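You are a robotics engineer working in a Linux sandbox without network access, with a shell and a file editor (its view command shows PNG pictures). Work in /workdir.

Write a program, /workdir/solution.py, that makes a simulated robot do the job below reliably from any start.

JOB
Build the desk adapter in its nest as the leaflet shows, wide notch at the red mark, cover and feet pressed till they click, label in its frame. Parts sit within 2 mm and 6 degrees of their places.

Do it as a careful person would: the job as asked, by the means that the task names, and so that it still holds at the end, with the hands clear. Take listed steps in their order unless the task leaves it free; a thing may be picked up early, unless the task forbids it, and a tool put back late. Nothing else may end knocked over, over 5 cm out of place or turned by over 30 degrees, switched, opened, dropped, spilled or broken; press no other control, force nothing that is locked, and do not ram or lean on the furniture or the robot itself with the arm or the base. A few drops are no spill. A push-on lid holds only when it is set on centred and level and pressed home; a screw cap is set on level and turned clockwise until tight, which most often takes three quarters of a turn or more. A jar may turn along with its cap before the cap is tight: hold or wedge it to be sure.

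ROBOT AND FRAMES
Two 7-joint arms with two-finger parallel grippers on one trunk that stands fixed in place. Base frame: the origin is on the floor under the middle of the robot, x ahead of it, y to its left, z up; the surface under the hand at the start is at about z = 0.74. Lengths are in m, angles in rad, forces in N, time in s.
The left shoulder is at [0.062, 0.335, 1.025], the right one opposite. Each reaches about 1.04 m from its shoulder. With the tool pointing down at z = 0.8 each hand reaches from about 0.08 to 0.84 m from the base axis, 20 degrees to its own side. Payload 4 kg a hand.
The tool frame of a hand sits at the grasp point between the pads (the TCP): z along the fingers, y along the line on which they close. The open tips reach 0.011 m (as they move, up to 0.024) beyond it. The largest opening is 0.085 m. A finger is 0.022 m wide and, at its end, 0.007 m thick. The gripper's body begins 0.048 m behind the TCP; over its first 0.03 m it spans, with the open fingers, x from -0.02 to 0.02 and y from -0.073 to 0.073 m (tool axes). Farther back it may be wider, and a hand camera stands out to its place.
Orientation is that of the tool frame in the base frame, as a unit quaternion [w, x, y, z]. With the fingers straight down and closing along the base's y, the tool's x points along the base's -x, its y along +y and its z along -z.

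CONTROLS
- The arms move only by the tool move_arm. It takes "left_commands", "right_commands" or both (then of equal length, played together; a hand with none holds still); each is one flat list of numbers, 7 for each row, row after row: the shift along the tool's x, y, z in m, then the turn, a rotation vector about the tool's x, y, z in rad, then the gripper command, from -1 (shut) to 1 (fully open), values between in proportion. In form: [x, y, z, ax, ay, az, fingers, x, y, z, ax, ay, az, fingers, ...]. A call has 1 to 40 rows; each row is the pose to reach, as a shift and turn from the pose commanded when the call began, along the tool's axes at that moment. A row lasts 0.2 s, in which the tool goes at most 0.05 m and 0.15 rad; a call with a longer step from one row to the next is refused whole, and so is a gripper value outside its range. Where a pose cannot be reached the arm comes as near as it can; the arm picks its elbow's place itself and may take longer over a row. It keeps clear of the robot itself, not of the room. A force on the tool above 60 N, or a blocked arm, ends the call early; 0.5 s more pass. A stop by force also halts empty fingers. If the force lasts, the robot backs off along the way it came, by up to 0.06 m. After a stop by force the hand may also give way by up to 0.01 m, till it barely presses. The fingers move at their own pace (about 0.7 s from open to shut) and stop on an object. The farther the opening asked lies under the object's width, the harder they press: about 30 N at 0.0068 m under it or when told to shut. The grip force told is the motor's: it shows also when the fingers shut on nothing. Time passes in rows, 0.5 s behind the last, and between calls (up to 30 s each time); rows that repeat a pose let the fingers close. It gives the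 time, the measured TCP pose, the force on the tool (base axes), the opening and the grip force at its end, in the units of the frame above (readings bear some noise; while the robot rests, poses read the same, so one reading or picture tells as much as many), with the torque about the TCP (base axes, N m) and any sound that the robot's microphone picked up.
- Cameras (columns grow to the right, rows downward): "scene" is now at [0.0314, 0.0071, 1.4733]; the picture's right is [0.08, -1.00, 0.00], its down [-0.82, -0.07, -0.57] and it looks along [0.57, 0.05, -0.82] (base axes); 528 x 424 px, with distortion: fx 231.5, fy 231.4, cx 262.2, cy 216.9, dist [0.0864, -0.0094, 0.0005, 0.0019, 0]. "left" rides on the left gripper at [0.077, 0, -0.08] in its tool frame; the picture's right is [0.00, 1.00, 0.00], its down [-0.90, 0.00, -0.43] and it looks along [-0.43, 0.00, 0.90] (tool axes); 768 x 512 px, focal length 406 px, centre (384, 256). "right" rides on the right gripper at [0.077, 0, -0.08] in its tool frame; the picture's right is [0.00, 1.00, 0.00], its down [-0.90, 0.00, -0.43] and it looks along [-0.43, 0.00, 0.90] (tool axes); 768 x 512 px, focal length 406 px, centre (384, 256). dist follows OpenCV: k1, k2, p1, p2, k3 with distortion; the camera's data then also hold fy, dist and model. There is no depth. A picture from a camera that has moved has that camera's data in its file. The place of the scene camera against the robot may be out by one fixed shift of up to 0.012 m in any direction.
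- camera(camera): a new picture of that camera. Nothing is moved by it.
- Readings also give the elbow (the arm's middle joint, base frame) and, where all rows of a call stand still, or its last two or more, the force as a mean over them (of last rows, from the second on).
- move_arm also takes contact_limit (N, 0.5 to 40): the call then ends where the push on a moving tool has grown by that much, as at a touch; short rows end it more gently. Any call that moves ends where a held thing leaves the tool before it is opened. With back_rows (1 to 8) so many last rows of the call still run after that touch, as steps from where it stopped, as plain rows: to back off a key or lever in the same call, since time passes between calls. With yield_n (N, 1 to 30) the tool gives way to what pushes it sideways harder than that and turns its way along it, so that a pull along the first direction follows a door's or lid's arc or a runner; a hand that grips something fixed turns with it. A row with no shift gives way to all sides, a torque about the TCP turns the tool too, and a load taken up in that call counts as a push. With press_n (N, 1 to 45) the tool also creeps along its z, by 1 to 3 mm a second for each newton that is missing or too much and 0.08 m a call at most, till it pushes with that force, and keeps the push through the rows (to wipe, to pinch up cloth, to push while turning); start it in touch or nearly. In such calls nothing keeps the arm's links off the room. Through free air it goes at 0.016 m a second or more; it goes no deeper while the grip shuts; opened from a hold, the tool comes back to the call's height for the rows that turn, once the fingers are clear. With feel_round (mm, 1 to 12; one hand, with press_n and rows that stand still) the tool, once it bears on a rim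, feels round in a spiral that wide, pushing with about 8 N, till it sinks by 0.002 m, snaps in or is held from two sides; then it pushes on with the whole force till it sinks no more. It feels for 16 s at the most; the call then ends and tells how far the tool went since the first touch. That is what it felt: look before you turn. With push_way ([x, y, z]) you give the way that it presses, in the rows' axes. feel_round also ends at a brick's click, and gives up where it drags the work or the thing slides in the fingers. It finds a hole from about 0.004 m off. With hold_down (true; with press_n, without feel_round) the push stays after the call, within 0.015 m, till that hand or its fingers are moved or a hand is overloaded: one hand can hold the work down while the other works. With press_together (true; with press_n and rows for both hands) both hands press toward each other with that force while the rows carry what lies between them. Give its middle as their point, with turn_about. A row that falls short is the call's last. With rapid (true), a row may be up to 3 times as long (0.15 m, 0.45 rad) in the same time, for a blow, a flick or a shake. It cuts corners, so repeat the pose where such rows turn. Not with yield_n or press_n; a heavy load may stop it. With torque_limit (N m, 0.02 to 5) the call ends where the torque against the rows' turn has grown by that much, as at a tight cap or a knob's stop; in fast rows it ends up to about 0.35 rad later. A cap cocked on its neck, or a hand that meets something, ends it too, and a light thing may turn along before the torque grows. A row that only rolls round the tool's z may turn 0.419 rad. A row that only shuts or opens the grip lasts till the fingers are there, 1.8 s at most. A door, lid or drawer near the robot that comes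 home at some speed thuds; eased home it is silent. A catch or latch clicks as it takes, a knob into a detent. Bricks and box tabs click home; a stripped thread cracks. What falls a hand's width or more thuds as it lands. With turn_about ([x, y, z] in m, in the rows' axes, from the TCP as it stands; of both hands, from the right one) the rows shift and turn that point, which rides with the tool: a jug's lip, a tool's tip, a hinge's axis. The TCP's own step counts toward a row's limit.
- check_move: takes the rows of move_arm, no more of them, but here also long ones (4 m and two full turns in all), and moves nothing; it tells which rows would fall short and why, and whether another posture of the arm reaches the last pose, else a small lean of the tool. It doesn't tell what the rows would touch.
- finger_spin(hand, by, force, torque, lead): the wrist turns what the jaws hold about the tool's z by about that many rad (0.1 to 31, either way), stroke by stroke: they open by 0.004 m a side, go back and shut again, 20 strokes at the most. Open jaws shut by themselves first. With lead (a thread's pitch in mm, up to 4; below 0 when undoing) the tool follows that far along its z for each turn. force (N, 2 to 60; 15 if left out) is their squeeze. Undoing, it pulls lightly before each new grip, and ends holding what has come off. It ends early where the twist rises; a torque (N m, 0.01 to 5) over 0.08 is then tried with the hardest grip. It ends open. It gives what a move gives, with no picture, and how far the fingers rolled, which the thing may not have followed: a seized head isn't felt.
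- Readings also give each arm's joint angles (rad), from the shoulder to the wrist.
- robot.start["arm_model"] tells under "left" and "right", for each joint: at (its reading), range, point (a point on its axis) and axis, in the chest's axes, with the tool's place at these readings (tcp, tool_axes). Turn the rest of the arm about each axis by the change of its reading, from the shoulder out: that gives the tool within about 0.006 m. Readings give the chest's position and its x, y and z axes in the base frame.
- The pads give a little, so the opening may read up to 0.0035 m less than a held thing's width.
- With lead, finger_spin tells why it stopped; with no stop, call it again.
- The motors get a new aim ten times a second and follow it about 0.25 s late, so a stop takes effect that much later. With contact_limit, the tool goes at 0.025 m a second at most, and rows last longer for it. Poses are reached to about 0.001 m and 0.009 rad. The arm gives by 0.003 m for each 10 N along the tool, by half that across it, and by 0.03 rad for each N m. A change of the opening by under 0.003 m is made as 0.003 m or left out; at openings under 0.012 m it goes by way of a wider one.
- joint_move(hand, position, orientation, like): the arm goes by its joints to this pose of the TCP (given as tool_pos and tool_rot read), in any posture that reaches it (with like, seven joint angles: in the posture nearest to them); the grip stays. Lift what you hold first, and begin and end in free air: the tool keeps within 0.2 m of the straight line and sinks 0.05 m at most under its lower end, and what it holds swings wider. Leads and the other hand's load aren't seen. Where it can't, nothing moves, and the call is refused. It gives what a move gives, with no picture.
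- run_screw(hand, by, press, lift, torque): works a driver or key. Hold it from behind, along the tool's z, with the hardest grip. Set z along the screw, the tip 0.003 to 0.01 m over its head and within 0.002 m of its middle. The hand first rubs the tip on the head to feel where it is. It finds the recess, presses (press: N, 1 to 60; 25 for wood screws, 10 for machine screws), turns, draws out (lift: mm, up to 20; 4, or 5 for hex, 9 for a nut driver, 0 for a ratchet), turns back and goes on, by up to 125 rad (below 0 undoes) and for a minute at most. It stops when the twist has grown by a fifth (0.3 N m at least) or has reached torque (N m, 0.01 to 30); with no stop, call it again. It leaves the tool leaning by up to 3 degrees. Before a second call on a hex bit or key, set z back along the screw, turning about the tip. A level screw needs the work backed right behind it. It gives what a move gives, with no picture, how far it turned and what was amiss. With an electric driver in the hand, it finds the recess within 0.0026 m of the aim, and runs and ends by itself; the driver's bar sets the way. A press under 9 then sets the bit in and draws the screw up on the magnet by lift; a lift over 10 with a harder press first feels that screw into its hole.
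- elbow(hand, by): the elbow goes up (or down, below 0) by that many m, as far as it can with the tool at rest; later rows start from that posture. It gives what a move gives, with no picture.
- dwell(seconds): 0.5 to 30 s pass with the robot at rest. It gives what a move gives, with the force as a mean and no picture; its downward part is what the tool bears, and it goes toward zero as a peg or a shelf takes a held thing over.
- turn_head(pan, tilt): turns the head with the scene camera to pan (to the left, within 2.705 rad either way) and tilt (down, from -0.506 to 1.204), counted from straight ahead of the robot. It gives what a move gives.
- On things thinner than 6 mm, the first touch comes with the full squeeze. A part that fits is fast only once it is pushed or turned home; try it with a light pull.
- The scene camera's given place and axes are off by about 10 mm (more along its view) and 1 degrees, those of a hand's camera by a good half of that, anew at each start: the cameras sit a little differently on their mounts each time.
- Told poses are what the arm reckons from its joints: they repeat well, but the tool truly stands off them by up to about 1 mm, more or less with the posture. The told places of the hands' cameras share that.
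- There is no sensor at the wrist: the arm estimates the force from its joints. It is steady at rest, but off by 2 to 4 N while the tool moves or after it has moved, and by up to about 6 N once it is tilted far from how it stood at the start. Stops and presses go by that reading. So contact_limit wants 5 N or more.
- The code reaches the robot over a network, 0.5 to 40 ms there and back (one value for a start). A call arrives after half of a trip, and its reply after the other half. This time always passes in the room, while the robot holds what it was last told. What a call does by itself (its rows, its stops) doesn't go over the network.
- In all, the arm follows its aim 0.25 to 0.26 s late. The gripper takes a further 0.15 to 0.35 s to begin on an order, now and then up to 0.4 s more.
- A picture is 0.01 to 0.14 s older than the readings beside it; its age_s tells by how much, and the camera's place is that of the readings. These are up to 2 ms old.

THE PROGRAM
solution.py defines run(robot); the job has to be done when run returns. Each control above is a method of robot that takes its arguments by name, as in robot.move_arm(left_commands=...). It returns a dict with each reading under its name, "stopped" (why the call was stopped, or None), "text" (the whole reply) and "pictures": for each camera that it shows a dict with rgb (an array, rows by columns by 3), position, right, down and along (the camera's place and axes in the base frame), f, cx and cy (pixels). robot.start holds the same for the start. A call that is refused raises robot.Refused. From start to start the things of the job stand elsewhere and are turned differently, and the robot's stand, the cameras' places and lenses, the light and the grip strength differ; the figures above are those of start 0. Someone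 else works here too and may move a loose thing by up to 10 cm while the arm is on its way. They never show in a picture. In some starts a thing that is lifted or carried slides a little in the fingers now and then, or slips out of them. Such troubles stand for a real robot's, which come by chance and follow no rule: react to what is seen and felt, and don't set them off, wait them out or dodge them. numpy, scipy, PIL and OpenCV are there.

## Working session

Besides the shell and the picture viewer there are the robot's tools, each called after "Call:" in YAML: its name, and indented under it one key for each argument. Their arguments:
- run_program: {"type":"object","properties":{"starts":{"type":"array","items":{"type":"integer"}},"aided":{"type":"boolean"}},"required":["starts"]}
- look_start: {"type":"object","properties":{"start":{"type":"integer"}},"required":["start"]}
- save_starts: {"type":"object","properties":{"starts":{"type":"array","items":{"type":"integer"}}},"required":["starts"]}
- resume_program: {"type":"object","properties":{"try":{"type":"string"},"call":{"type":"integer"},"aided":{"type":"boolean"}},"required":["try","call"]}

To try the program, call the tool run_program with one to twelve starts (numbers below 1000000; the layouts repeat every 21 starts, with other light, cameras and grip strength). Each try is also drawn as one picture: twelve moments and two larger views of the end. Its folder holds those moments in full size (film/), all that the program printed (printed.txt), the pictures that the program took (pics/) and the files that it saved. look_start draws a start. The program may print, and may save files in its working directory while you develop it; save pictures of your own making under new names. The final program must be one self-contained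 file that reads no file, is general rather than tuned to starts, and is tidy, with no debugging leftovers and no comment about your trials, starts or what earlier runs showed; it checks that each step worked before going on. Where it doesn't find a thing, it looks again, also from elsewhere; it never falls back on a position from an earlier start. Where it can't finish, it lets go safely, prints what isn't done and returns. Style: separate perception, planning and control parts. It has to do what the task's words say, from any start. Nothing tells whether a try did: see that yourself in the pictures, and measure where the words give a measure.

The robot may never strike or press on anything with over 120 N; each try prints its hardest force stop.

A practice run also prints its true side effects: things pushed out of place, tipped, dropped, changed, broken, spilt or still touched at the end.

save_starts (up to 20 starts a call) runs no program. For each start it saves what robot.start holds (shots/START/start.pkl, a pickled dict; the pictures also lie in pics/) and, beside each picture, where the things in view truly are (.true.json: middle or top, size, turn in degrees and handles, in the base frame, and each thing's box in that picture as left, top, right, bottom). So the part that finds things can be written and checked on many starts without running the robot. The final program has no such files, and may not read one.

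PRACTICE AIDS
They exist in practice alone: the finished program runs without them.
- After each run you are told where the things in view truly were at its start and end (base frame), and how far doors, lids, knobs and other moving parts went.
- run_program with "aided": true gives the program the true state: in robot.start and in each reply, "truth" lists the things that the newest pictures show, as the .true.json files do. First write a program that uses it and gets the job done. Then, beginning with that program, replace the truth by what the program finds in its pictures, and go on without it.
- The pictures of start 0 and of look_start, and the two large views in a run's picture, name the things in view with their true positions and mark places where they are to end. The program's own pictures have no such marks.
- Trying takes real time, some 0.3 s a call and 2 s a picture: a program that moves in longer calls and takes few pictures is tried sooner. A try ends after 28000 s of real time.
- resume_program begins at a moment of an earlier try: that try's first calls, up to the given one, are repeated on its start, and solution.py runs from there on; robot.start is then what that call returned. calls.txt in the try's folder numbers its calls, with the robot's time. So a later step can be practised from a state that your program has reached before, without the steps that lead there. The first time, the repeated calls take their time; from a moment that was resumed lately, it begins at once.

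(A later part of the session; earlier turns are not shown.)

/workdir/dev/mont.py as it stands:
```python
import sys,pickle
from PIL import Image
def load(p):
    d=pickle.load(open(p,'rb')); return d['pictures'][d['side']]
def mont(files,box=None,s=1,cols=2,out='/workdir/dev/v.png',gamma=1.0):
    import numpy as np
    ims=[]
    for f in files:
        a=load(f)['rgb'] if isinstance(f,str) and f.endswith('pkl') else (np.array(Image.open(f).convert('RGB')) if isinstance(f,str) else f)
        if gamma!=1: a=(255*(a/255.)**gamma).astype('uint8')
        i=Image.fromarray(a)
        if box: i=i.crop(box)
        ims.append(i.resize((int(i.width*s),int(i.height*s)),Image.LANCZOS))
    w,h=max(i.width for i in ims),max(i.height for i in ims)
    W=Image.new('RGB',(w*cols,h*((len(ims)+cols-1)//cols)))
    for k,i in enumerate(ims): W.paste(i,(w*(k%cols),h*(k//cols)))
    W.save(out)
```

View /workdir/dev/v.png

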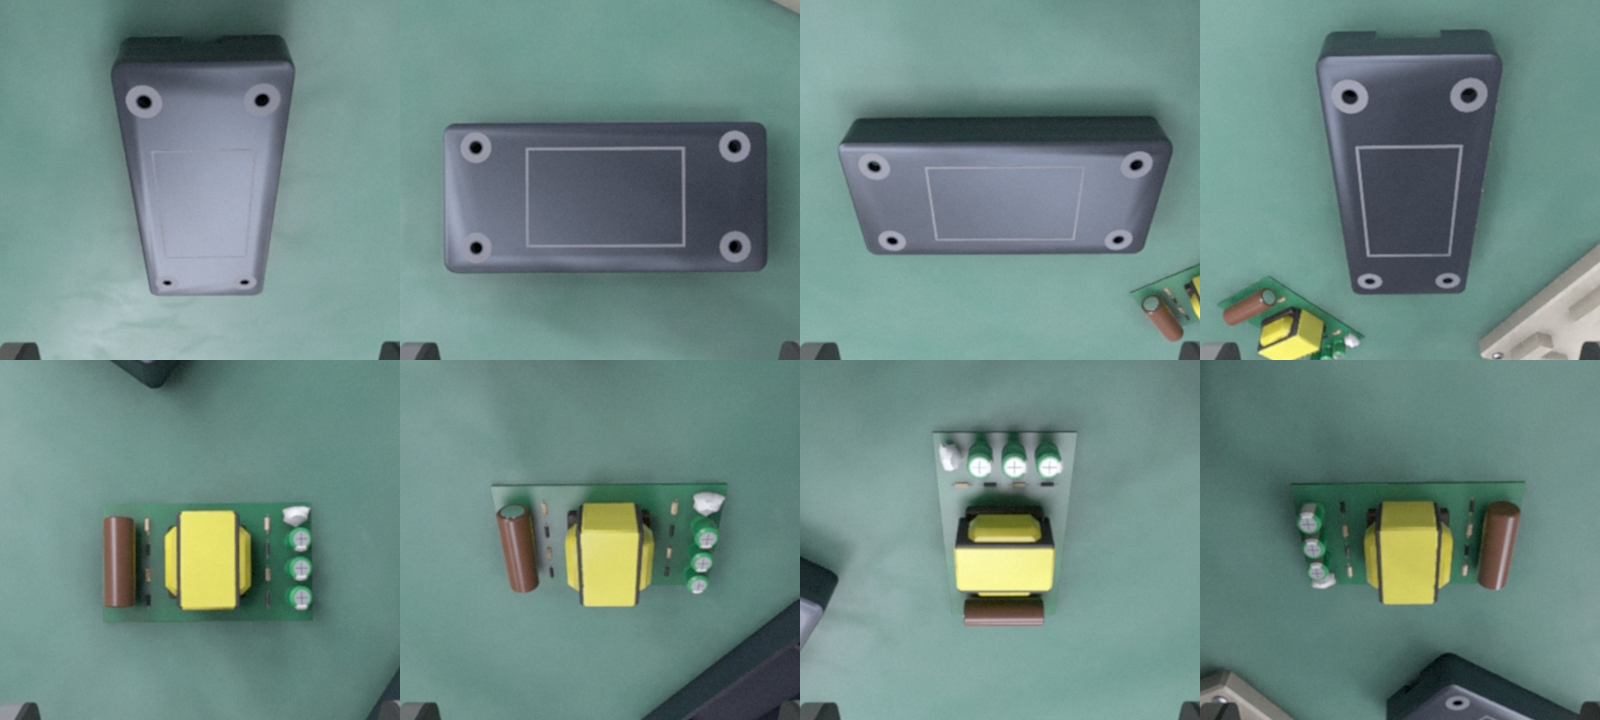

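View /workdir/dev/v2.png

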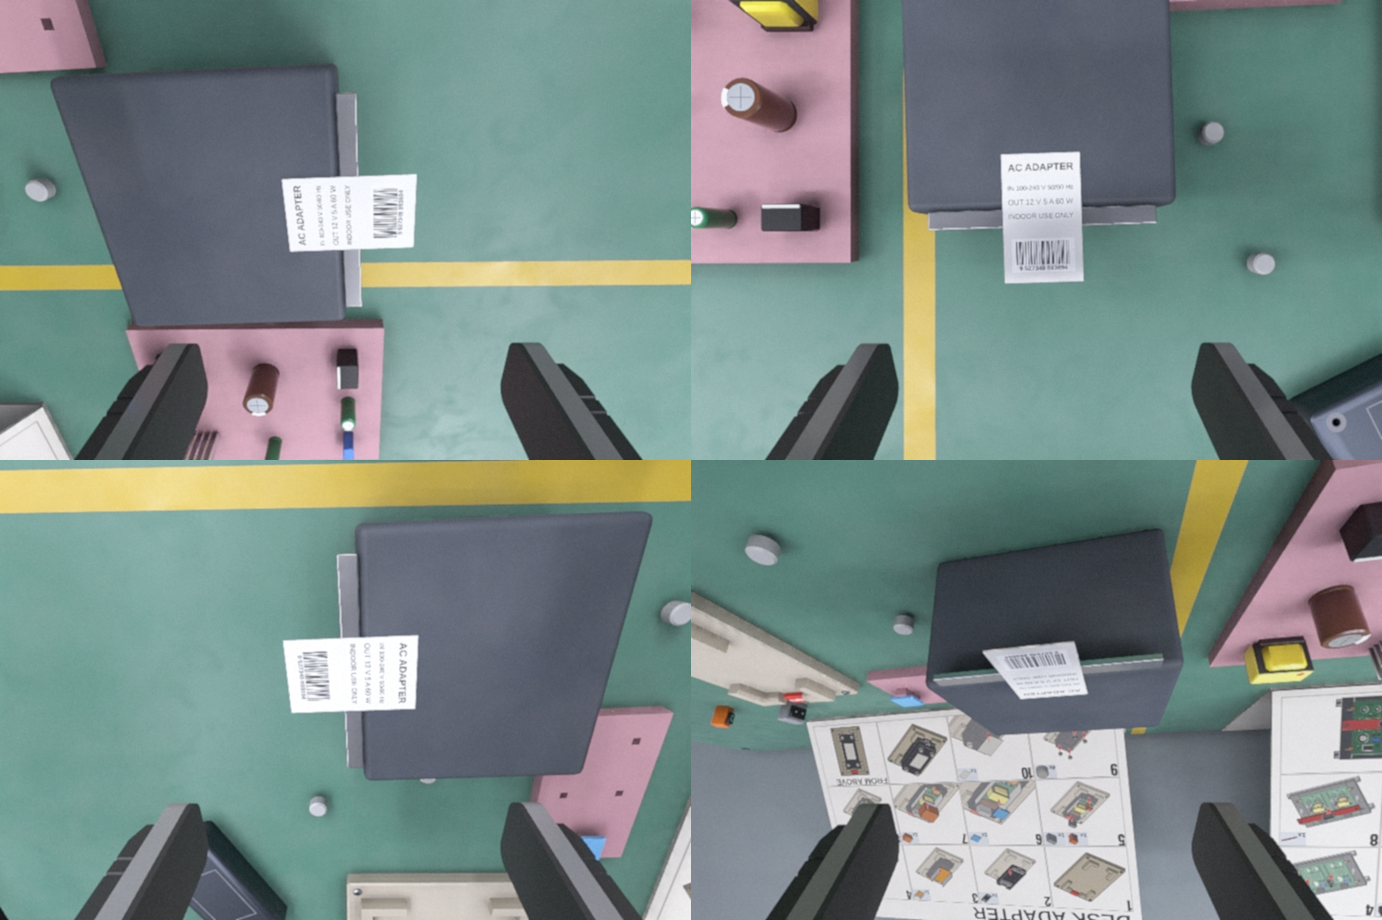

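View /workdir/dev/v3.png

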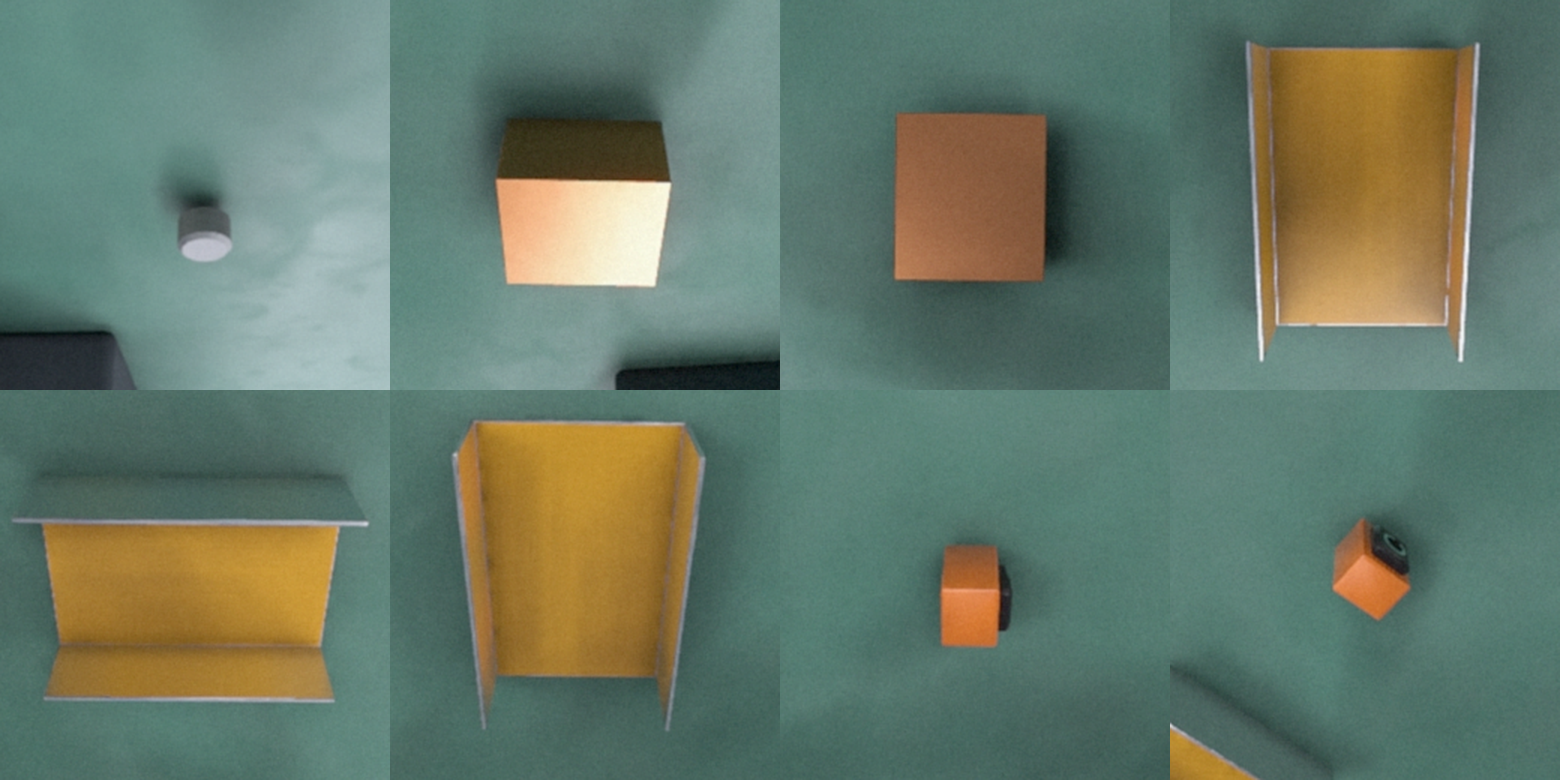

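```bash
cd /workdir
python3 - <<'E'
import json,pickle,numpy as np
from PIL import Image
crops=[]
for s in range(23):
    th=json.load(open(f'shots/{s}/pics/000_scene.true.json'))['things']
    ft=[t for t in th if t['name']=='rubber foot']
    print(s,len(ft),[(t['centre'][:2],t['tilt']) for t in ft if t['tilt']])
    d=pickle.load(open(f'shots/{s}/start.pkl','rb'))
    for c in('left','right'):
        for t in json.load(open(f'shots/{s}/pics/000_{c}.true.json'))['things']:
            if t['tilt'] and 'box' in t:
                b=t['box']; x,y=(b[0]+b[2])//2,(b[1]+b[3])//2
                crops.append(Image.fromarray(d['pictures'][c]['rgb']).crop((x-40,y-40,x+40,y+40)).resize((240,240),Image.LANCZOS))
W=Image.new('RGB',(240*len(crops),240))
for i,c in enumerate(crops): W.paste(c,(240*i,0))
W.save('dev/v.png')
E
```

```text
0 4 []
1 4 []
2 3 []
3 3 []
4 4 [([0.718, 0.055], 180)]
5 4 []
6 4 []
7 2 []
8 1 []
9 2 []
10 4 [([0.502, 0.001], 180)]
11 4 [([0.595, 0.215], 180)]
12 4 []
13 3 []
14 4 []
15 4 []
16 3 []
17 4 [([0.737, -0.045], 180)]
18 3 []
19 4 []
20 3 [([0.589, 0.065], 180)]
21 4 []
22 3 []
```

View /workdir/dev/v.png

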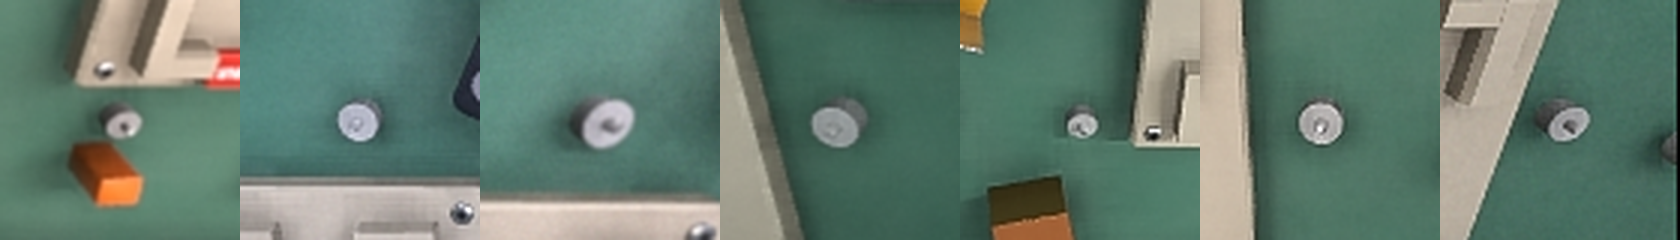

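Call:
save_starts:
  starts: [25,29,30,31,32,33,34,35,36,37,38,39,40,41,46,67]

```text
shots/25: start.pkl, pics/000_scene.true.json, pics/000_right.true.json, pics/000_left.true.json
shots/29: start.pkl, pics/000_scene.true.json, pics/000_right.true.json, pics/000_left.true.json
shots/30: start.pkl, pics/000_scene.true.json, pics/000_right.true.json, pics/000_left.true.json
shots/31: start.pkl, pics/000_scene.true.json, pics/000_right.true.json, pics/000_left.true.json
shots/32: start.pkl, pics/000_scene.true.json, pics/000_right.true.json, pics/000_left.true.json
shots/33: start.pkl, pics/000_scene.true.json, pics/000_right.true.json, pics/000_left.true.json
shots/34: start.pkl, pics/000_scene.true.json, pics/000_right.true.json, pics/000_left.true.json
shots/35: start.pkl, pics/000_scene.true.json, pics/000_right.true.json, pics/000_left.true.json
shots/36: start.pkl, pics/000_scene.true.json, pics/000_right.true.json, pics/000_left.true.json
shots/37: start.pkl, pics/000_scene.true.json, pics/000_right.true.json, pics/000_left.true.json
shots/38: start.pkl, pics/000_scene.true.json, pics/000_right.true.json, pics/000_left.true.json
shots/39: start.pkl, pics/000_scene.true.json, pics/000_right.true.json, pics/000_left.true.json
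shots/40: start.pkl, pics/000_scene.true.json, pics/000_right.true.json, pics/000_left.true.json
shots/41: start.pkl, pics/000_scene.true.json, pics/000_right.true.json, pics/000_left.true.json
shots/46: start.pkl, pics/000_scene.true.json, pics/000_right.true.json, pics/000_left.true.json
shots/67: start.pkl, pics/000_scene.true.json, pics/000_right.true.json, pics/000_left.true.json
```

```bash
cd /workdir; cat > dev/lay.py <<'E'
import json,pickle,numpy as np,os,cv2,sys
sys.path.insert(0,'/workdir/dev')
from base import *
S=sorted(int(x) for x in os.listdir('shots'))
for s in S:
    th=json.load(open(f'shots/{s}/pics/000_scene.true.json'))['things']
    d=pickle.load(open(f'shots/{s}/start.pkl','rb'))
    ft=[t for t in th if t['name']=='rubber foot']
    # red mark from scene camera
    c=d['pictures']['scene']; xs=np.arange(0.3,0.85,0.002); ys=np.arange(-0.2,0.35,0.002)
    out=[]
    for cam in ('left','right'):
        c=d['pictures'][cam]; X,Y=np.meshgrid(xs,ys,indexing='ij'); P=np.stack([X,Y,0*X+0.75],-1)-c['position']
        z=P@c['along']; u=P@c['right']/z*c['f']+c['cx']; v=P@c['down']/z*c['f']+c['cy']
        im=cv2.remap(c['rgb'],u.astype('f4'),v.astype('f4'),1).astype(int)
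        m=((im[...,0]>=im[...,2]+4)&(abs(im[...,0]-im[...,1]-8)<12)&(im[...,1]>110)&(im[...,1]-im[...,2]<35)&(im[...,1]>im[...,2])&(X<0.78)).astype('u1')
        m=cv2.morphologyEx(m,cv2.MORPH_CLOSE,np.ones((5,5),'u1')); m=cv2.morphologyEx(m,cv2.MORPH_OPEN,np.ones((5,5),'u1'))
        for k in cv2.findContours(m,0,1)[0]:
            (a,b),(w,h),an=cv2.minAreaRect(k)
            if 48<min(w,h)<62 and 72<max(w,h)<90: out.append((round(float(xs[0]+b*.002),3),round(float(ys[0]+a*.002),3),round(an if an<45 else an-90)))
    far=[(t['name'][:6],round(float(np.hypot(t['centre'][0]-.06,abs(t['centre'][1])-.33)),3)) for t in th if np.hypot(t['centre'][0]-.06,abs(t['centre'][1])-.33)>0.725 and t['name']!='leaflet']
    print(s,s%21,'nest',out[:1],len(ft),[t['centre'][:2] for t in ft if t['tilt']],[t['name'] for t in th if t['tilt'] and t not in ft],far)
E
python3 dev/lay.py
```

```text
0 0 nest [(0.623, 0.085, 1)] 4 [] [] [('grey i', 0.74), ('orange', 0.726)]
1 1 nest [(0.663, -0.02, 0)] 4 [] [] [('rubber', 0.794), ('rubber', 0.756), ('rubber', 0.782)]
2 2 nest [(0.608, 0.086, 0)] 3 [] [] []
3 3 nest [(0.652, 0.082, 0)] 3 [] [] [('lower ', 0.744), ('shield', 0.78), ('orange', 0.782)]
4 4 nest [(0.61, 0.087, 0)] 4 [[0.718, 0.055]] [] [('orange', 0.736)]
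5 5 nest [(0.607, 0.138, 0)] 4 [] [] [('finish', 0.726)]
6 6 nest [(0.606, -0.026, 0)] 4 [] [] [('rubber', 0.749)]
7 7 nest [(0.599, 0.181, 0)] 2 [] [] []
8 8 nest [(0.615, 0.132, 0)] 1 [] [] [('shield', 0.737), ('copper', 0.759)]
9 9 nest [] 2 [] [] [('finish', 0.725)]
10 10 nest [(0.598, -0.013, 0)] 4 [[0.502, 0.001]] [] []
11 11 nest [(0.608, 0.128, 0)] 4 [[0.595, 0.215]] [] [('rubber', 0.727)]
12 12 nest [] 4 [] [] [('orange', 0.766)]
13 13 nest [(0.661, 0.04, 0)] 3 [] [] [('finish', 0.727), ('blue t', 0.737)]
14 14 nest [(0.605, 0.137, 0)] 4 [] [] [('shield', 0.826)]
15 15 nest [(0.608, 0.086, 0)] 4 [] [] []
16 16 nest [(0.656, 0.038, 0)] 3 [] [] []
17 17 nest [(0.661, 0.035, 0)] 4 [[0.737, -0.045]] [] [('copper', 0.783), ('rubber', 0.735)]
18 18 nest [(0.638, 0.089, 0)] 3 [] [] [('copper', 0.765)]
19 19 nest [(0.65, 0.042, 0)] 4 [] [] [('grey i', 0.782), ('rubber', 0.801)]
20 20 nest [(0.599, -0.016, 0)] 3 [[0.589, 0.065]] [] []
21 0 nest [(0.603, 0.094, 0)] 4 [] [] [('grey i', 0.74), ('orange', 0.726)]
22 1 nest [(0.656, -0.003, 0)] 3 [] [] [('rubber', 0.756), ('rubber', 0.782)]
25 4 nest [(0.604, 0.081, 1)] 3 [[0.718, 0.055]] [] [('orange', 0.737)]
29 8 nest [(0.603, 0.132, 0)] 3 [] [] [('shield', 0.737), ('copper', 0.759)]
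30 9 nest [(0.607, 0.095, 0)] 3 [] [] [('finish', 0.725)]
31 10 nest [(0.6, -0.006, 0)] 4 [[0.502, 0.001]] [] []
32 11 nest [(0.614, 0.13, 0)] 4 [[0.595, 0.215]] [] [('rubber', 0.727)]
33 12 nest [(0.616, 0.138, 0)] 4 [] [] [('orange', 0.766)]
34 13 nest [(0.666, 0.041, 0)] 4 [] [] [('finish', 0.727), ('blue t', 0.737)]
35 14 nest [(0.608, 0.146, 0)] 4 [] [] [('shield', 0.826)]
36 15 nest [(0.608, 0.077, 0)] 4 [] [] []
37 16 nest [(0.65, 0.039, 0)] 3 [] [] []
38 17 nest [(0.664, 0.03, 0)] 4 [[0.737, -0.045]] [] [('copper', 0.783), ('rubber', 0.735)]
39 18 nest [] 4 [] [] [('copper', 0.764)]
40 19 nest [(0.652, 0.03, 0)] 4 [] [] [('grey i', 0.782), ('rubber', 0.801)]
41 20 nest [(0.605, -0.016, 0)] 4 [[0.589, 0.065]] [] []
46 4 nest [(0.593, 0.085, 0)] 3 [[0.718, 0.055]] [] [('orange', 0.736)]
67 4 nest [(0.618, 0.078, 0)] 4 [[0.718, 0.055]] [] [('orange', 0.737)]
```

```bash
cd /workdir
cat > dev/ba0.py <<'E'
import sys; sys.path.insert(0,'/workdir/dev')
from base import *
from mont import load
from scipy.optimize import least_squares
r='/workdir/runs/006_start0/'
def campose(c,x):
    Rc=np.stack([c['right'],c['down'],c['along']],1); u,_,vt=np.linalg.svd(Rc); Rc=u@vt
    return Rc@Rot.from_rotvec(x[3:]).as_matrix(), c['position']+Rc@x[:3]
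def proj(c,x,P):
    R,t=campose(c,x); q=(np.atleast_2d(P)-t)@R; return q[:,:2]/q[:,2:]*c['f']+[c['cx']-.5,c['cy']-.5]
if __name__=='__main__':
    obs={'nest1':[(145,123),(533,118),(505,329),(195,332)],
    'nest3':[(1045-768,458),(1045-768,110),(1268-768,109),(1270-768,458)],
    'nest4':[(296,916-512),(260,611-512),(518,610-512),(479,915-512)],
    'nest5':[(1353-768,844-512),(1040-768,846-512),(1008-768,637-512),(1403-768,633-512)]}
    obs2={'cover0':[(144,101),(262,100),(245,282),(167,283)],
    'cover1':[(76,247),(75,147),(335,146),(335,246)],
    'cover2':[(92,240),(74,166),(336,165),(318,239)],
    'cover3':[(247,281),(169,281),(149,97),(268,95)]}
    C={k:load(r+k+'.pkl') for k in list(obs)+list(obs2)}
    def res(z):
        x=z[:6]; P=z[6:18].reshape(4,3); Q=z[18:].reshape(4,3)
        return np.concatenate([(proj(C[k],x,P)-np.array(v)+.5).ravel() for k,v in obs.items()]+[(proj(C[k],x,Q)-np.array(v)-[184,40]+.5).ravel() for k,v in obs2.items()])
    z=np.r_[np.zeros(6),np.tile([0.62,0.085,0.75],4),np.tile([0.416,0.137,0.76],4)]
    s=least_squares(res,z,loss='soft_l1'); print(s.x[:6]*1e3); print(s.x[6:].reshape(-1,3)); print(s.fun.round(1))
    Q=s.x[18:].reshape(4,3); print(Q.mean(0),np.linalg.norm(Q-np.roll(Q,1,0),axis=1))
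E
python3 dev/ba0.py
```

```text
[  -2.7538  -19.6021  149.2442 -108.7556   49.4894 -233.0877]
[[0.6046 0.0911 0.7534]
 [0.6397 0.0996 0.7517]
 [0.6452 0.0773 0.7508]
 [0.6097 0.0679 0.7531]
 [0.4143 0.1427 0.7615]
 [0.4059 0.1421 0.7439]
 [0.4205 0.1282 0.7449]
 [0.4203 0.1343 0.7576]]
[ -10.3   -0.3   -1.6    1.2   -7.6  -15.9    0.8  -11.3    5.6    0.    -0.7   -0.4    1.1    3.8    1.    -1.3    1.4  -11.4   -5.    -0.2    0.6   -0.7
    1.5   -0.    -1.1   11.9   -0.1  -10.7   -4.5    2.4   25.4    6.2   17.7  244.8   -1.3  116.    -0.5 -237.    -0.6  -61.3   -0.    -1.1    1.1  141.4
   -0.9  114.5   -0.1   -0.2    2.5   25.6   41.3    0.5  -17.2    0.2  -49.6   -0.     0.4   -1.6    1.6 -258.1   59.7  117.7  -34.1  209.3]
[0.4153 0.1368 0.752 ] [0.0111 0.0195 0.0202 0.0141]
```

```bash
cd /workdir; python3 - <<'E'
s=open('dev/ba0.py').read()
s=s.replace("    def res(z):","""    for O,z0,off,cen in((obs,0.75,(0,0),(0.62,0.085)),(obs2,0.76,(184,40),(0.416,0.137))):
        for k,v in O.items():
            a=[]
            for u in v:
                d=ray(C[k],u[0]+off[0],u[1]+off[1]); p=C[k]['position']+d*(z0-C[k]['position'][2])/d[2]; a.append(np.arctan2(p[1]-cen[1],p[0]-cen[0]))
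            O[k]=[v[i] for i in np.argsort(a)]
    def res(z):""")
open('dev/ba0.py','w').write(s)
E
python3 dev/ba0.py
```

```text
[ -3.0005  -4.8982   1.5073  17.943    2.5973 -17.2912]
[[0.5291 0.0311 0.753 ]
 [0.6911 0.0352 0.7533]
 [0.6883 0.1391 0.753 ]
 [0.5272 0.1349 0.7538]
 [0.4222 0.0827 0.7608]
 [0.4577 0.101  0.761 ]
 [0.4097 0.1926 0.761 ]
 [0.3744 0.1737 0.7609]]
[-0.7 -1.2  0.6 -0.3  0.  -0.2 -0.8 -0.1  0.8 -0.5  0.5 -0.8  0.9 -0.7  0.5 -0.3  0.3  0.9 -0.3  0.2 -0.4  0.2  0.2 -0.  -0.4  0.1  0.9 -0.2  0.5 -0.1 -0.6
  0.2 -0.6 -0.6 -0.3 -0.5  0.2  0.1 -0.3  0.4  0.1  0.2 -0.   0.2  1.1  0.6  1.3  0.9 -1.4  0.7 -1.2  0.1 -1.7 -0.2 -0.6 -0.1  0.2  0.2  0.2  0.8  0.3  0.2
  0.3 -0.2]
[0.416  0.1375 0.7609] [0.1028 0.04   0.1034 0.04  ]
```

```bash
cd /workdir; cat > dev/rect.py <<'E'
from ba0 import *
from mont import *
def rect(c,x,origin,yaw,z,ext,s=6,gamma=0.8,plane='xy',off=0):
    """ext=(x0,x1,y0,y1) mm in part frame; image right = +y(second), up = +x(first)"""
    a=np.arange(ext[1],ext[0],-1/s)-0.5/s; b=np.arange(ext[2],ext[3],1/s)+0.5/s
    A,B=np.meshgrid(a,b,indexing='ij')
    P={'xy':np.stack([-A,B,0*A+z],-1),'zy':np.stack([0*A+z,B,A],-1),'zx':np.stack([B,0*A+z,A],-1)}[plane].reshape(-1,3)/1e3@Rz(yaw).T+origin
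    uv=proj(c,x,P).reshape(A.shape+(2,)).astype('f4')
    im=cv2.remap(c['rgb'],uv[...,0],uv[...,1],cv2.INTER_CUBIC); im=(255*(im/255.)**gamma).astype('u1')
    for v in range(int(np.ceil(ext[2]/2)*2),int(ext[3])+1,2):
        u=int((v-ext[2])*s); cv2.line(im,(u,0),(u,12 if v%10==0 else 5),(255,0,0),1)
        if v%10==0: cv2.putText(im,str(v),(u-10,24),0,0.4,(255,255,0),1)
    for v in range(int(np.ceil(ext[0]/2)*2),int(ext[1])+1,2):
        u=int((ext[1]-v)*s); cv2.line(im,(0,u),(12 if v%10==0 else 5,u),(255,0,0),1)
        if v%10==0: cv2.putText(im,str(v),(14,u+4),0,0.4,(255,255,0),1)
    return im
E
cd dev; python3 - <<'E'
from rect import *
xl=np.array([-3.0,-4.9,1.5,17.9,2.6,-17.3])/1e3
o=np.array([0.6089,0.0851,0.74]); yaw=np.radians(1.3-90)
a=rect(load(r+'nest3.pkl'),xl,o,yaw,22,(-65,65,-95,95),4)
b=rect(load(r+'nest1.pkl'),xl,o,yaw,22,(-65,65,-95,95),4)
c=rect(load(r+'nest4.pkl'),xl,o,yaw,22,(-65,65,-95,95),4)
d=rect(load(r+'nest5.pkl'),xl,o,yaw,22,(-65,65,-95,95),4)
mont([a,b,c,d])
E
```

```text
(no output)
```

View /workdir/dev/v.png

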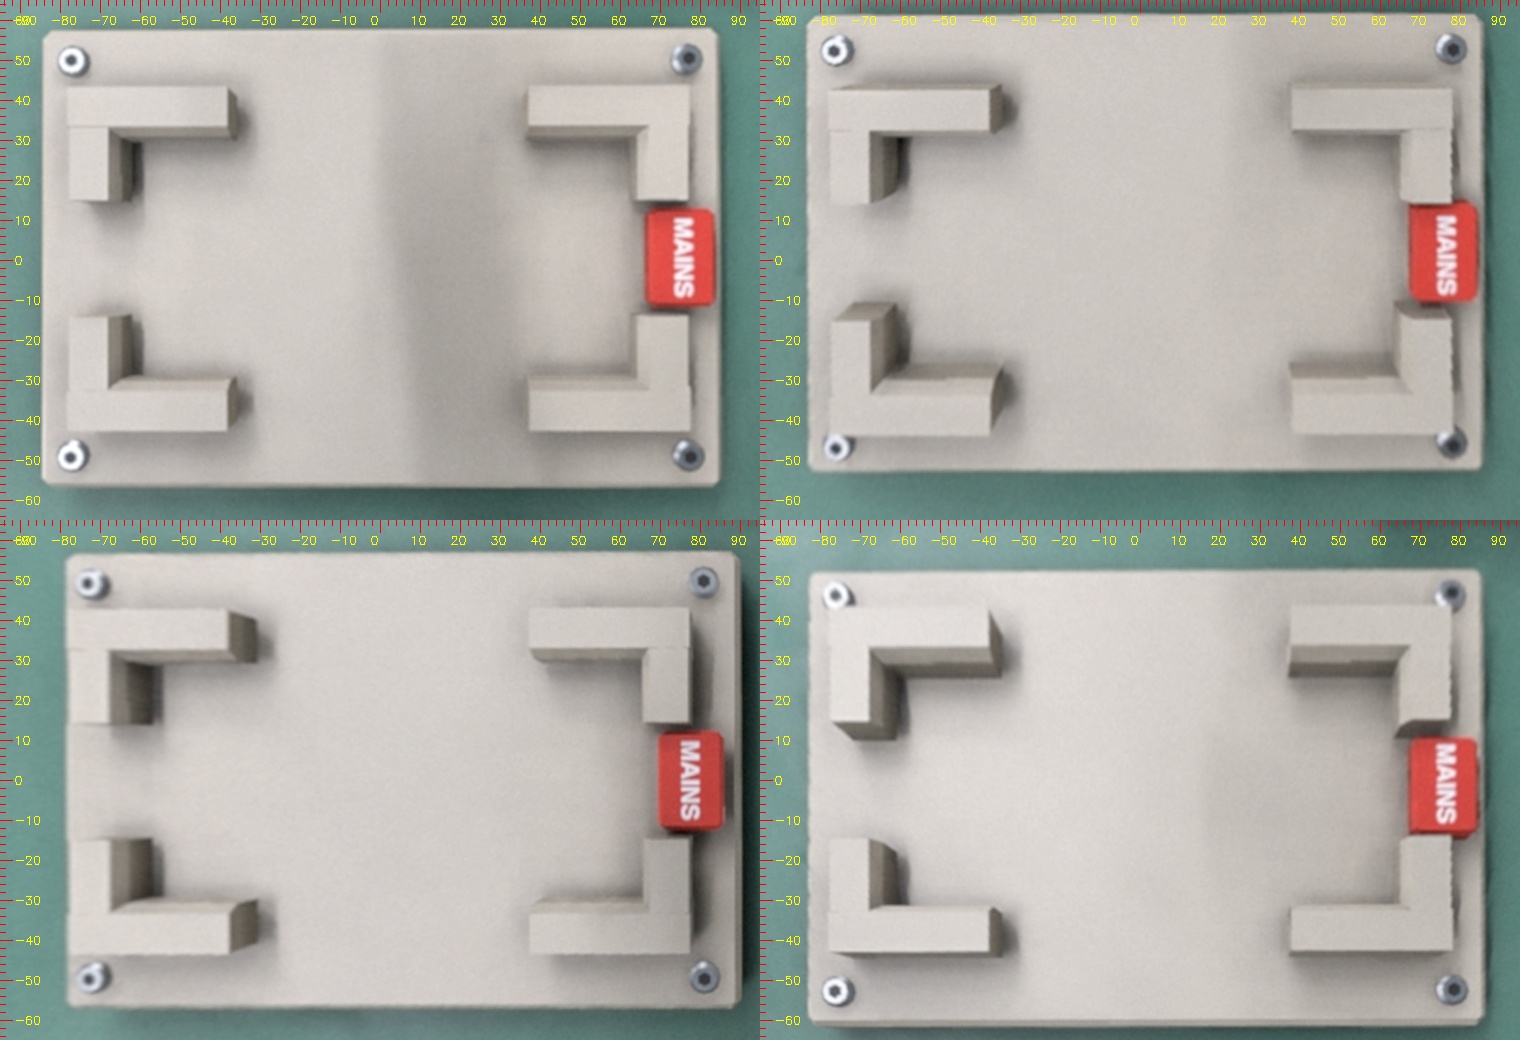

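```bash
cd /workdir/dev; cat > vis.py <<'E'
import numpy as np, cv2
from scipy.spatial.transform import Rotation

MM = 1e-3
EX, EY, EZ = np.eye(3)


def turn(vector):
    """Rotation matrix of a rotation vector."""
    return cv2.Rodrigues(np.asarray(vector, float))[0]


def turn_of(R):
    return Rotation.from_matrix(R).as_rotvec()


def frame(p=(0, 0, 0), R=None):
    T = np.eye(4)
    T[:3, 3] = p
    if R is not None:
        T[:3, :3] = R
    return T


def flat(x, y, z, yaw=0.0):
    return frame((x, y, z), turn(EZ * yaw))


def inv(T):
    return frame(-T[:3, :3].T @ T[:3, 3], T[:3, :3].T)


def carry(T, points):
    return np.asarray(points) @ T[:3, :3].T + T[:3, 3]


def unit(v):
    return v / (np.linalg.norm(v, axis=-1, keepdims=True) + 1e-12)


def wrap(angle, period=2 * np.pi):
    return (angle + period / 2) % period - period / 2


def yaw_of(T):
    return np.arctan2(T[1, 0] - T[0, 1], T[0, 0] + T[1, 1])


def tilt_of(T):
    return np.arccos(np.clip(T[2, 2], -1, 1))


class Shape:
    """Sampled edges of a thing, and boxes that fill it. Built in mm, kept in m."""

    def __init__(self, spacing=1.5):
        self.spacing = spacing
        self.rows, self.blocks = [], []

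    def count(self, length):
        return max(1, int(round(length / self.spacing)))

    def line(self, a, b, radius=0.0, out=EZ, span=0.0, tag=0):
        """An edge; with a radius, the outline of a round bar, seen within `span` degrees of `out`."""
        a, b = np.array(a, float), np.array(b, float)
        n = self.count(np.linalg.norm(b - a))
        limit = np.cos(np.radians(span)) if radius else -2.0
        for s in (np.arange(n) + 0.5) / n:
            self.rows.append([*(a + s * (b - a)), *unit(b - a), radius, *unit(np.array(out, float)), limit, tag])

    def path(self, points, closed=False, **kw):
        points = list(points)
        for a, b in zip(points, points[1:] + points[:closed]):
            self.line(a, b, **kw)

    def outline(self, hx, hy, z, cut=0.0, y=0.0, **kw):
        """A level rectangle without its corners."""
        for s in (-1, 1):
            self.line((s * hx, y - hy + cut, z), (s * hx, y + hy - cut, z), **kw)
            self.line((cut - hx, y + s * hy, z), (hx - cut, y + s * hy, z), **kw)

    def ring(self, centre, radius, axis=2, tag=0):
        u, v = np.eye(3)[(axis + 1) % 3], np.eye(3)[(axis + 2) % 3]
        n = max(12, self.count(2 * np.pi * radius))
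        for a in np.arange(n) * 2 * np.pi / n:
            point = np.array(centre) + radius * (u * np.cos(a) + v * np.sin(a))
            self.rows.append([*point, *(v * np.cos(a) - u * np.sin(a)), 0, *EZ, -2, tag])

    def rod(self, a, b, radius, **kw):
        """The two outlines of a cylinder, and its filling."""
        a, b = np.array(a, float), np.array(b, float)
        for sign in (1, -1):
            self.line(a, b, radius=sign * radius, span=180, **kw)
        axis = int(np.argmax(abs(b - a)))
        for wide in (0.38, 0.7, 0.92):
            half = np.roll([0, wide, np.sqrt(1 - wide ** 2)], axis) * radius
            self.block(a - half, b + half)

    def block(self, a, b):
        self.blocks.append([np.minimum(a, b), np.maximum(a, b)])

    def box(self, hx, hy, z0, z1, y=0.0, cut=0.5):
        self.block((-hx, y - hy, z0), (hx, y + hy, z1))
        self.outline(hx, hy, z1, cut, y)
        self.outline(hx, hy, z0, cut, y)
        for sx, sy in QUADRANTS:
            self.line((sx * hx, y + sy * hy, z0 + cut), (sx * hx, y + sy * hy, z1 - cut))

    def done(self):
        rows = np.array(self.rows)
        self.point, self.tangent, self.radius = rows[:, :3] * MM, rows[:, 3:6], rows[:, 6] * MM
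        self.out, self.limit, self.tag = rows[:, 7:10], rows[:, 10], rows[:, 11].astype(int)
        self.boxes = np.array(self.blocks, float).reshape(-1, 2, 3) * MM
        return self

    def hides(self, points, eye, grow=-0.12 * MM):
        """Which points are hidden from the eye, both in the shape's own frame."""
        way = eye - points
        way = 1.0 / np.where(abs(way) < 1e-9, 1e-9, way)
        hidden = np.zeros(len(points), bool)
        for low, high in self.boxes:
            a, b = (low - grow - points) * way, (high + grow - points) * way
            near, far = np.minimum(a, b).max(1), np.maximum(a, b).min(1)
            hidden |= (far > np.maximum(near, 0)) & (near < 1)
        return hidden

    def seen_from(self, eye):
        """The edge points for this eye, and which of them the shape itself leaves in sight."""
        side = unit(np.cross(self.tangent, eye - self.point))
        facing = (side * self.out).sum(1)
        side *= np.where(self.limit > -1, np.sign(facing), 1.0)[:, None]
        points = self.point + side * self.radius[:, None]
        return points, (abs(facing) >= self.limit) & ~self.hides(points, eye)


QUADRANTS = ((1, 1), (-1, 1), (-1, -1), (1, -1))


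class Picture:
    """One picture of a hand camera, with the camera's pose in the base frame."""

    def __init__(self, data, pose):
        self.rgb, self.pose = data['rgb'], pose
        self.f, self.centre = data['f'], np.array([data['cx'], data['cy']]) - 0.5
        self.size = np.array(self.rgb.shape[1::-1])
        self.smooth = cv2.GaussianBlur(self.rgb.astype(np.float32), (0, 0), 0.7)

    @property
    def eye(self):
        return self.pose[:3, 3]

    def project(self, points):
        q = (points - self.eye) @ self.pose[:3, :3]
        return q[..., :2] / np.maximum(q[..., 2:], 1e-3) * self.f + self.centre

    def inside(self, uv, margin=4):
        return ((uv > margin) & (uv < self.size - 1 - margin)).all(-1)

    def sample(self, uv):
        uv = uv.astype(np.float32)
        return cv2.remap(self.smooth, uv[..., 0], uv[..., 1], cv2.INTER_CUBIC, borderMode=cv2.BORDER_REPLICATE)

    def edges(self, shape, T, others=()):
        """Indices, points, pixels and image normals of the shape's edges in sight."""
        local, free = shape.seen_from(carry(inv(T), self.eye))
        points = carry(T, local)
        uv = self.project(points)
        index = np.flatnonzero(free & self.inside(uv))
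        for other, place, grow in others:
            back = inv(place)
            index = index[~other.hides(carry(back, points[index]), carry(back, self.eye), grow)]
        along = self.project(points[index] + shape.tangent[index] @ T[:3, :3].T * 1e-4) - uv[index]
        clear = np.linalg.norm(along, axis=1) > 0.05
        index, along = index[clear], unit(along[clear])
        return index, points[index], uv[index], along[:, ::-1] * [1, -1]

    def contrast(self, uv, normal, offsets):
        """Colour change per pixel across the edges, at these offsets along their normals."""
        steps = np.append(offsets - 0.5, offsets[-2:] + 0.5)
        line = uv[:, None] + steps[None, :, None] * normal[:, None]
        along = (normal[:, ::-1] * [1, -1])[:, None]
        colour = sum(self.sample(line + k * along) for k in (-1.3, 0, 1.3)) / 3
        return np.linalg.norm(colour[:, 2:] - colour[:, :-2], axis=2)

    def find_edges(self, uv, normal, reach):
        """Offset of the likeliest colour step from each point, and its strength."""
        if not len(uv):
            return np.zeros(0), np.zeros(0)
        offsets = np.arange(-np.ceil(reach) - 0.5, np.ceil(reach) + 0.75, 0.5)
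        g = self.contrast(uv, normal, offsets)
        left, mid, right = g[:, :-2], g[:, 1:-1], g[:, 2:]
        merit = np.sqrt(mid) * np.exp(-(offsets[1:-1] / reach) ** 2) * ((mid >= left) & (mid > right))
        rows, k = np.arange(len(uv)), merit.argmax(1)
        left, mid, right = left[rows, k], mid[rows, k], right[rows, k]
        shift = offsets[k + 1] + 0.25 * (left - right) / np.minimum(left - 2 * mid + right, -1e-6)
        found = merit[rows, k] > 0
        return np.where(found, shift, 0.0), np.where(found, mid, 0.0)


def trust(strength):
    """Weight of an edge: none in the grain, full from a clear step on."""
    return np.clip((strength - 2.5) / 8.0, 0, 1)
E
cat > pfit.py <<'E'
"""dev: parametric model fit"""
import sys,pickle; sys.path.insert(0,'/workdir/dev')
from vis import *
from mont import mont
np.set_printoptions(precision=3,suppress=True,linewidth=170)
def told(c):
    R=np.stack([c['right'],c['down'],c['along']],1); u,_,vt=np.linalg.svd(R); return frame(c['position'],u@vt)
def xf(x): return frame(np.array(x[:3])*1e-3,turn(np.array(x[3:])*1e-3))
def loadpic(path,x=np.zeros(6)):
    d=pickle.load(open(path,'rb')); c=d['pictures'][d['side']]; p=Picture(c,told(c)@xf(x)); p.told=told(c); p.last=d['last']; p.side=d['side']; p.raw=d; return p
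class Frozen(Shape):
    counts=None; k=0; rec=[]
    def count(s,l):
        if Frozen.counts is None: n=Shape.count(s,l); Frozen.rec.append(n); return n
        Frozen.k+=1; return Frozen.counts[Frozen.k-1]
def pfit(build,par,free,pics,T,x=None,freex=False,pose=(1,1,1,0,0,1),jit=0.3,reaches=(5,4,3,2,2,1.5,1.5),others=None,verbose=True,prior=3.0):
    """par: dict(mm). per-picture jitter of the object (mm prior)"""
    par=dict(par); par0=dict(par); x=np.zeros(6) if x is None else np.array(x,float); J=np.zeros((len(pics),3))
    for reach in reaches:
        Frozen.counts=None; Frozen.rec=[]; sh=build(par); Frozen.counts=list(Frozen.rec)
        alt=[]
        for k in free:
            Frozen.k=0; alt.append(build({**par,k:par[k]+0.05}))
        Frozen.counts=None
        n=len(free)+12+3*len(pics); H=np.zeros((n,n)); g=np.zeros(n); st=[]
        for i,p in enumerate(pics):
            p.pose=frame(J[i]*1e-3)@p.told@xf(x)
            idx,P,uv,nr=p.edges(sh,T,others(p) if others else ()); off,s=p.find_edges(uv,nr,reach)
            w=trust(s)/(1+(off/(reach*0.35))**2)**2; A=np.zeros((len(idx),n)); eye=carry(inv(T),p.eye)
            d=lambda Q:((p.project(Q)-uv)*nr).sum(1)
            for k,a in enumerate(alt): A[:,k]=d(carry(T,a.seen_from(eye)[0][idx]))/0.05
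            m=len(free)
            for k in range(6):
                e=np.eye(6)[k]*0.05
                if pose[k]: A[:,m+k]=d(carry(T@xf(e)@inv(T),P))/0.05
                if freex: A[:,m+6+k]=d(carry(p.pose@inv(xf(e))@inv(p.pose),P))/0.05
                if k<3: A[:,m+12+3*i+k]=d(P-e[:3]*1e-3)/0.05
            H+=A.T@(A*w[:,None])/4; g+=A.T@(w*off)/4; st.append((len(idx),round(float(w.sum())),round(float(np.sqrt((w*off**2).sum()/(w.sum()+1e-9))),2)))
        pr=np.r_[np.ones(m)/prior**2,np.ones(12)*1e-3,np.ones(3*len(pics))/jit**2]; cur=np.r_[[par[k]-par0[k] for k in free],np.zeros(12),J.ravel()]
        C=np.linalg.inv(H+np.diag(pr)); dz=C@(g-pr*cur)
        for k,name in enumerate(free): par[name]+=dz[k]
        T=T@xf(dz[m:m+6]); X=xf(x)@xf(dz[m+6:m+12]); x=np.r_[X[:3,3],turn_of(X[:3,:3])]*1e3; J+=dz[m+12:].reshape(-1,3)
    for i,p in enumerate(pics): p.pose=frame(J[i]*1e-3)@p.told@xf(x)
    if verbose:
        print({k:f'{par[k]:.2f}±{np.sqrt(C[i,i]):.2f}' for i,k in enumerate(free)}); print('pose',T[:3,3]*1e3,np.degrees(yaw_of(T)).round(2),np.degrees(tilt_of(T)).round(2),'x',x,np.sqrt(np.diag(C)[m+6:m+12]) if freex else ''); print(st); print('jit',J.round(2).tolist())
    return par,T,x
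def overlay(p,items,s=3,gamma=0.7,pad=15,others=(),box=None):
    E=[p.edges(sh,T,others) for sh,T in items]; U=np.concatenate([e[2] for e in E])
    lo=np.maximum(U.min(0)-pad,0).astype(int); hi=np.minimum(U.max(0)+pad,p.size).astype(int)
    if box: lo,hi=np.array(box[:2]),np.array(box[2:])
    im=cv2.resize((255*(p.rgb[lo[1]:hi[1],lo[0]:hi[0]]/255.)**gamma).astype('u1'),None,fx=s,fy=s,interpolation=cv2.INTER_CUBIC)
    for u in U: cv2.circle(im,tuple((((u-lo+0.5)*s-0.5)*16).astype(int).tolist()),12,(255,0,0),-1,cv2.LINE_AA,4)
    return im
E
cat > m_nest.py <<'E'
from pfit import *
def nest(p):
    g=type('o',(),p); s=Frozen(2.0)
    s.block((-g.px,-g.py,0),(g.px,g.py,g.pz-0.3))
    for k in (-1,1):
        s.line((k*(g.px-g.r),4-g.py,g.pz-g.r),(k*(g.px-g.r),g.py-4,g.pz-g.r),radius=g.r,out=(k,0,1),span=45)
        s.line((4-g.px,k*(g.py-g.r),g.pz-g.r),(g.px-4,k*(g.py-g.r),g.pz-g.r),radius=g.r,out=(0,k,1),span=45)
    s.outline(g.px,g.py,0.3,4)
    for a,b in QUADRANTS:
        m=np.array([a,b,1])
        s.path(np.array([(g.ix,g.ey,g.gz),(g.ox,g.ey,g.gz),(g.ox,g.oy,g.gz),(g.ex,g.oy,g.gz),(g.ex,g.iy,g.gz),(g.ix,g.iy,g.gz)])*m,True)
        s.path(np.array([(g.ox,g.ey,g.pz),(g.bx,g.ey,g.pz),(g.bx,g.by,g.pz),(g.ex,g.by,g.pz),(g.ex,g.oy,g.pz),(g.ox,g.oy,g.pz)])*m,True)
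        s.path(np.array([(g.bx,g.ey,g.cz),(g.bx,g.by,g.cz),(g.ex,g.by,g.cz)])*m)
        s.block(m*(g.ix,g.ey,g.pz),m*(g.ox,g.oy,g.gz)); s.block(m*(g.ex,g.iy,g.pz),m*(g.ox,g.oy,g.gz))
        s.block(m*(g.bx,g.ey,g.pz),m*(g.ox,g.oy,g.cz)); s.block(m*(g.ex,g.by,g.pz),m*(g.ox,g.oy,g.cz))
        s.ring(m*(g.sx,g.sy,g.sz),g.sr); s.ring(m*(g.sx,g.sy,g.hz),g.hr)
    s.outline(g.mx,g.ml,g.mz,2,g.my); s.block((-g.mx,g.my-g.ml,g.pz),(g.mx,g.my+g.ml,g.mz))
    return s.done()
P=dict(px=60,py=89,pz=11,r=1.0,ix=33,ox=43,iy=67,oy=77.5,ex=14.5,ey=37.5,gz=22,bx=30,by=64,cz=19,sx=52,sy=81,sz=12,sr=4,hz=13.5,hr=1.7,mx=12,ml=8,my=78,mz=18)
if __name__=='__main__':
    r='/workdir/runs/006_start0/'; pics=[loadpic(r+f'nest{k}.pkl') for k in range(0,7)]
    x=[-3.0,-4.9,1.5,17.9,2.6,-17.3]
    P,T,x=pfit(nest,P,[k for k in P if k not in('r',)],pics,flat(0.6089,0.0851,0.74,np.radians(1.3-90)),x,True,pose=(1,1,0,0,0,1))
    mont([overlay(pics[k],[(nest(P),T)],s=2) for k in (1,5)],cols=2)
E
python3 m_nest.py
```

```text
{'px': '59.35±0.39', 'py': '86.80±0.58', 'pz': '11.00±0.65', 'ix': '32.38±0.22', 'ox': '42.21±0.28', 'iy': '66.21±0.44', 'oy': '75.92±0.50', 'ex': '14.25±0.13', 'ey': '36.92±0.25', 'gz': '21.37±0.62', 'bx': '30.34±0.21', 'by': '62.69±0.42', 'cz': '18.24±0.65', 'sx': '50.88±0.34', 'sy': '79.17±0.52', 'sz': '11.51±0.67', 'sr': '4.10±0.09', 'hz': '13.42±0.65', 'hr': '1.42±0.07', 'mx': '12.30±0.18', 'ml': '8.30±0.12', 'my': '76.10±0.51', 'mz': '15.97±0.68'}
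pose [609.451  85.216 740.   ] -89.13 0.0 x [-2.566 -6.897  6.036 12.195 -0.196 -7.743] [0.42  0.388 1.222 1.408 2.108 5.096]
[(668, 235, 0.31), (779, 408, 0.23), (789, 324, 0.3), (624, 307, 0.24), (702, 337, 0.25), (778, 406, 0.25), (644, 301, 0.27)]
jit [[0.01, 0.22, 0.05], [-0.13, -0.05, 0.08], [-0.07, 0.1, -0.14], [-0.07, -0.44, 0.0], [0.05, 0.19, 0.01], [0.06, -0.01, 0.12], [0.15, -0.0, -0.1]]
```

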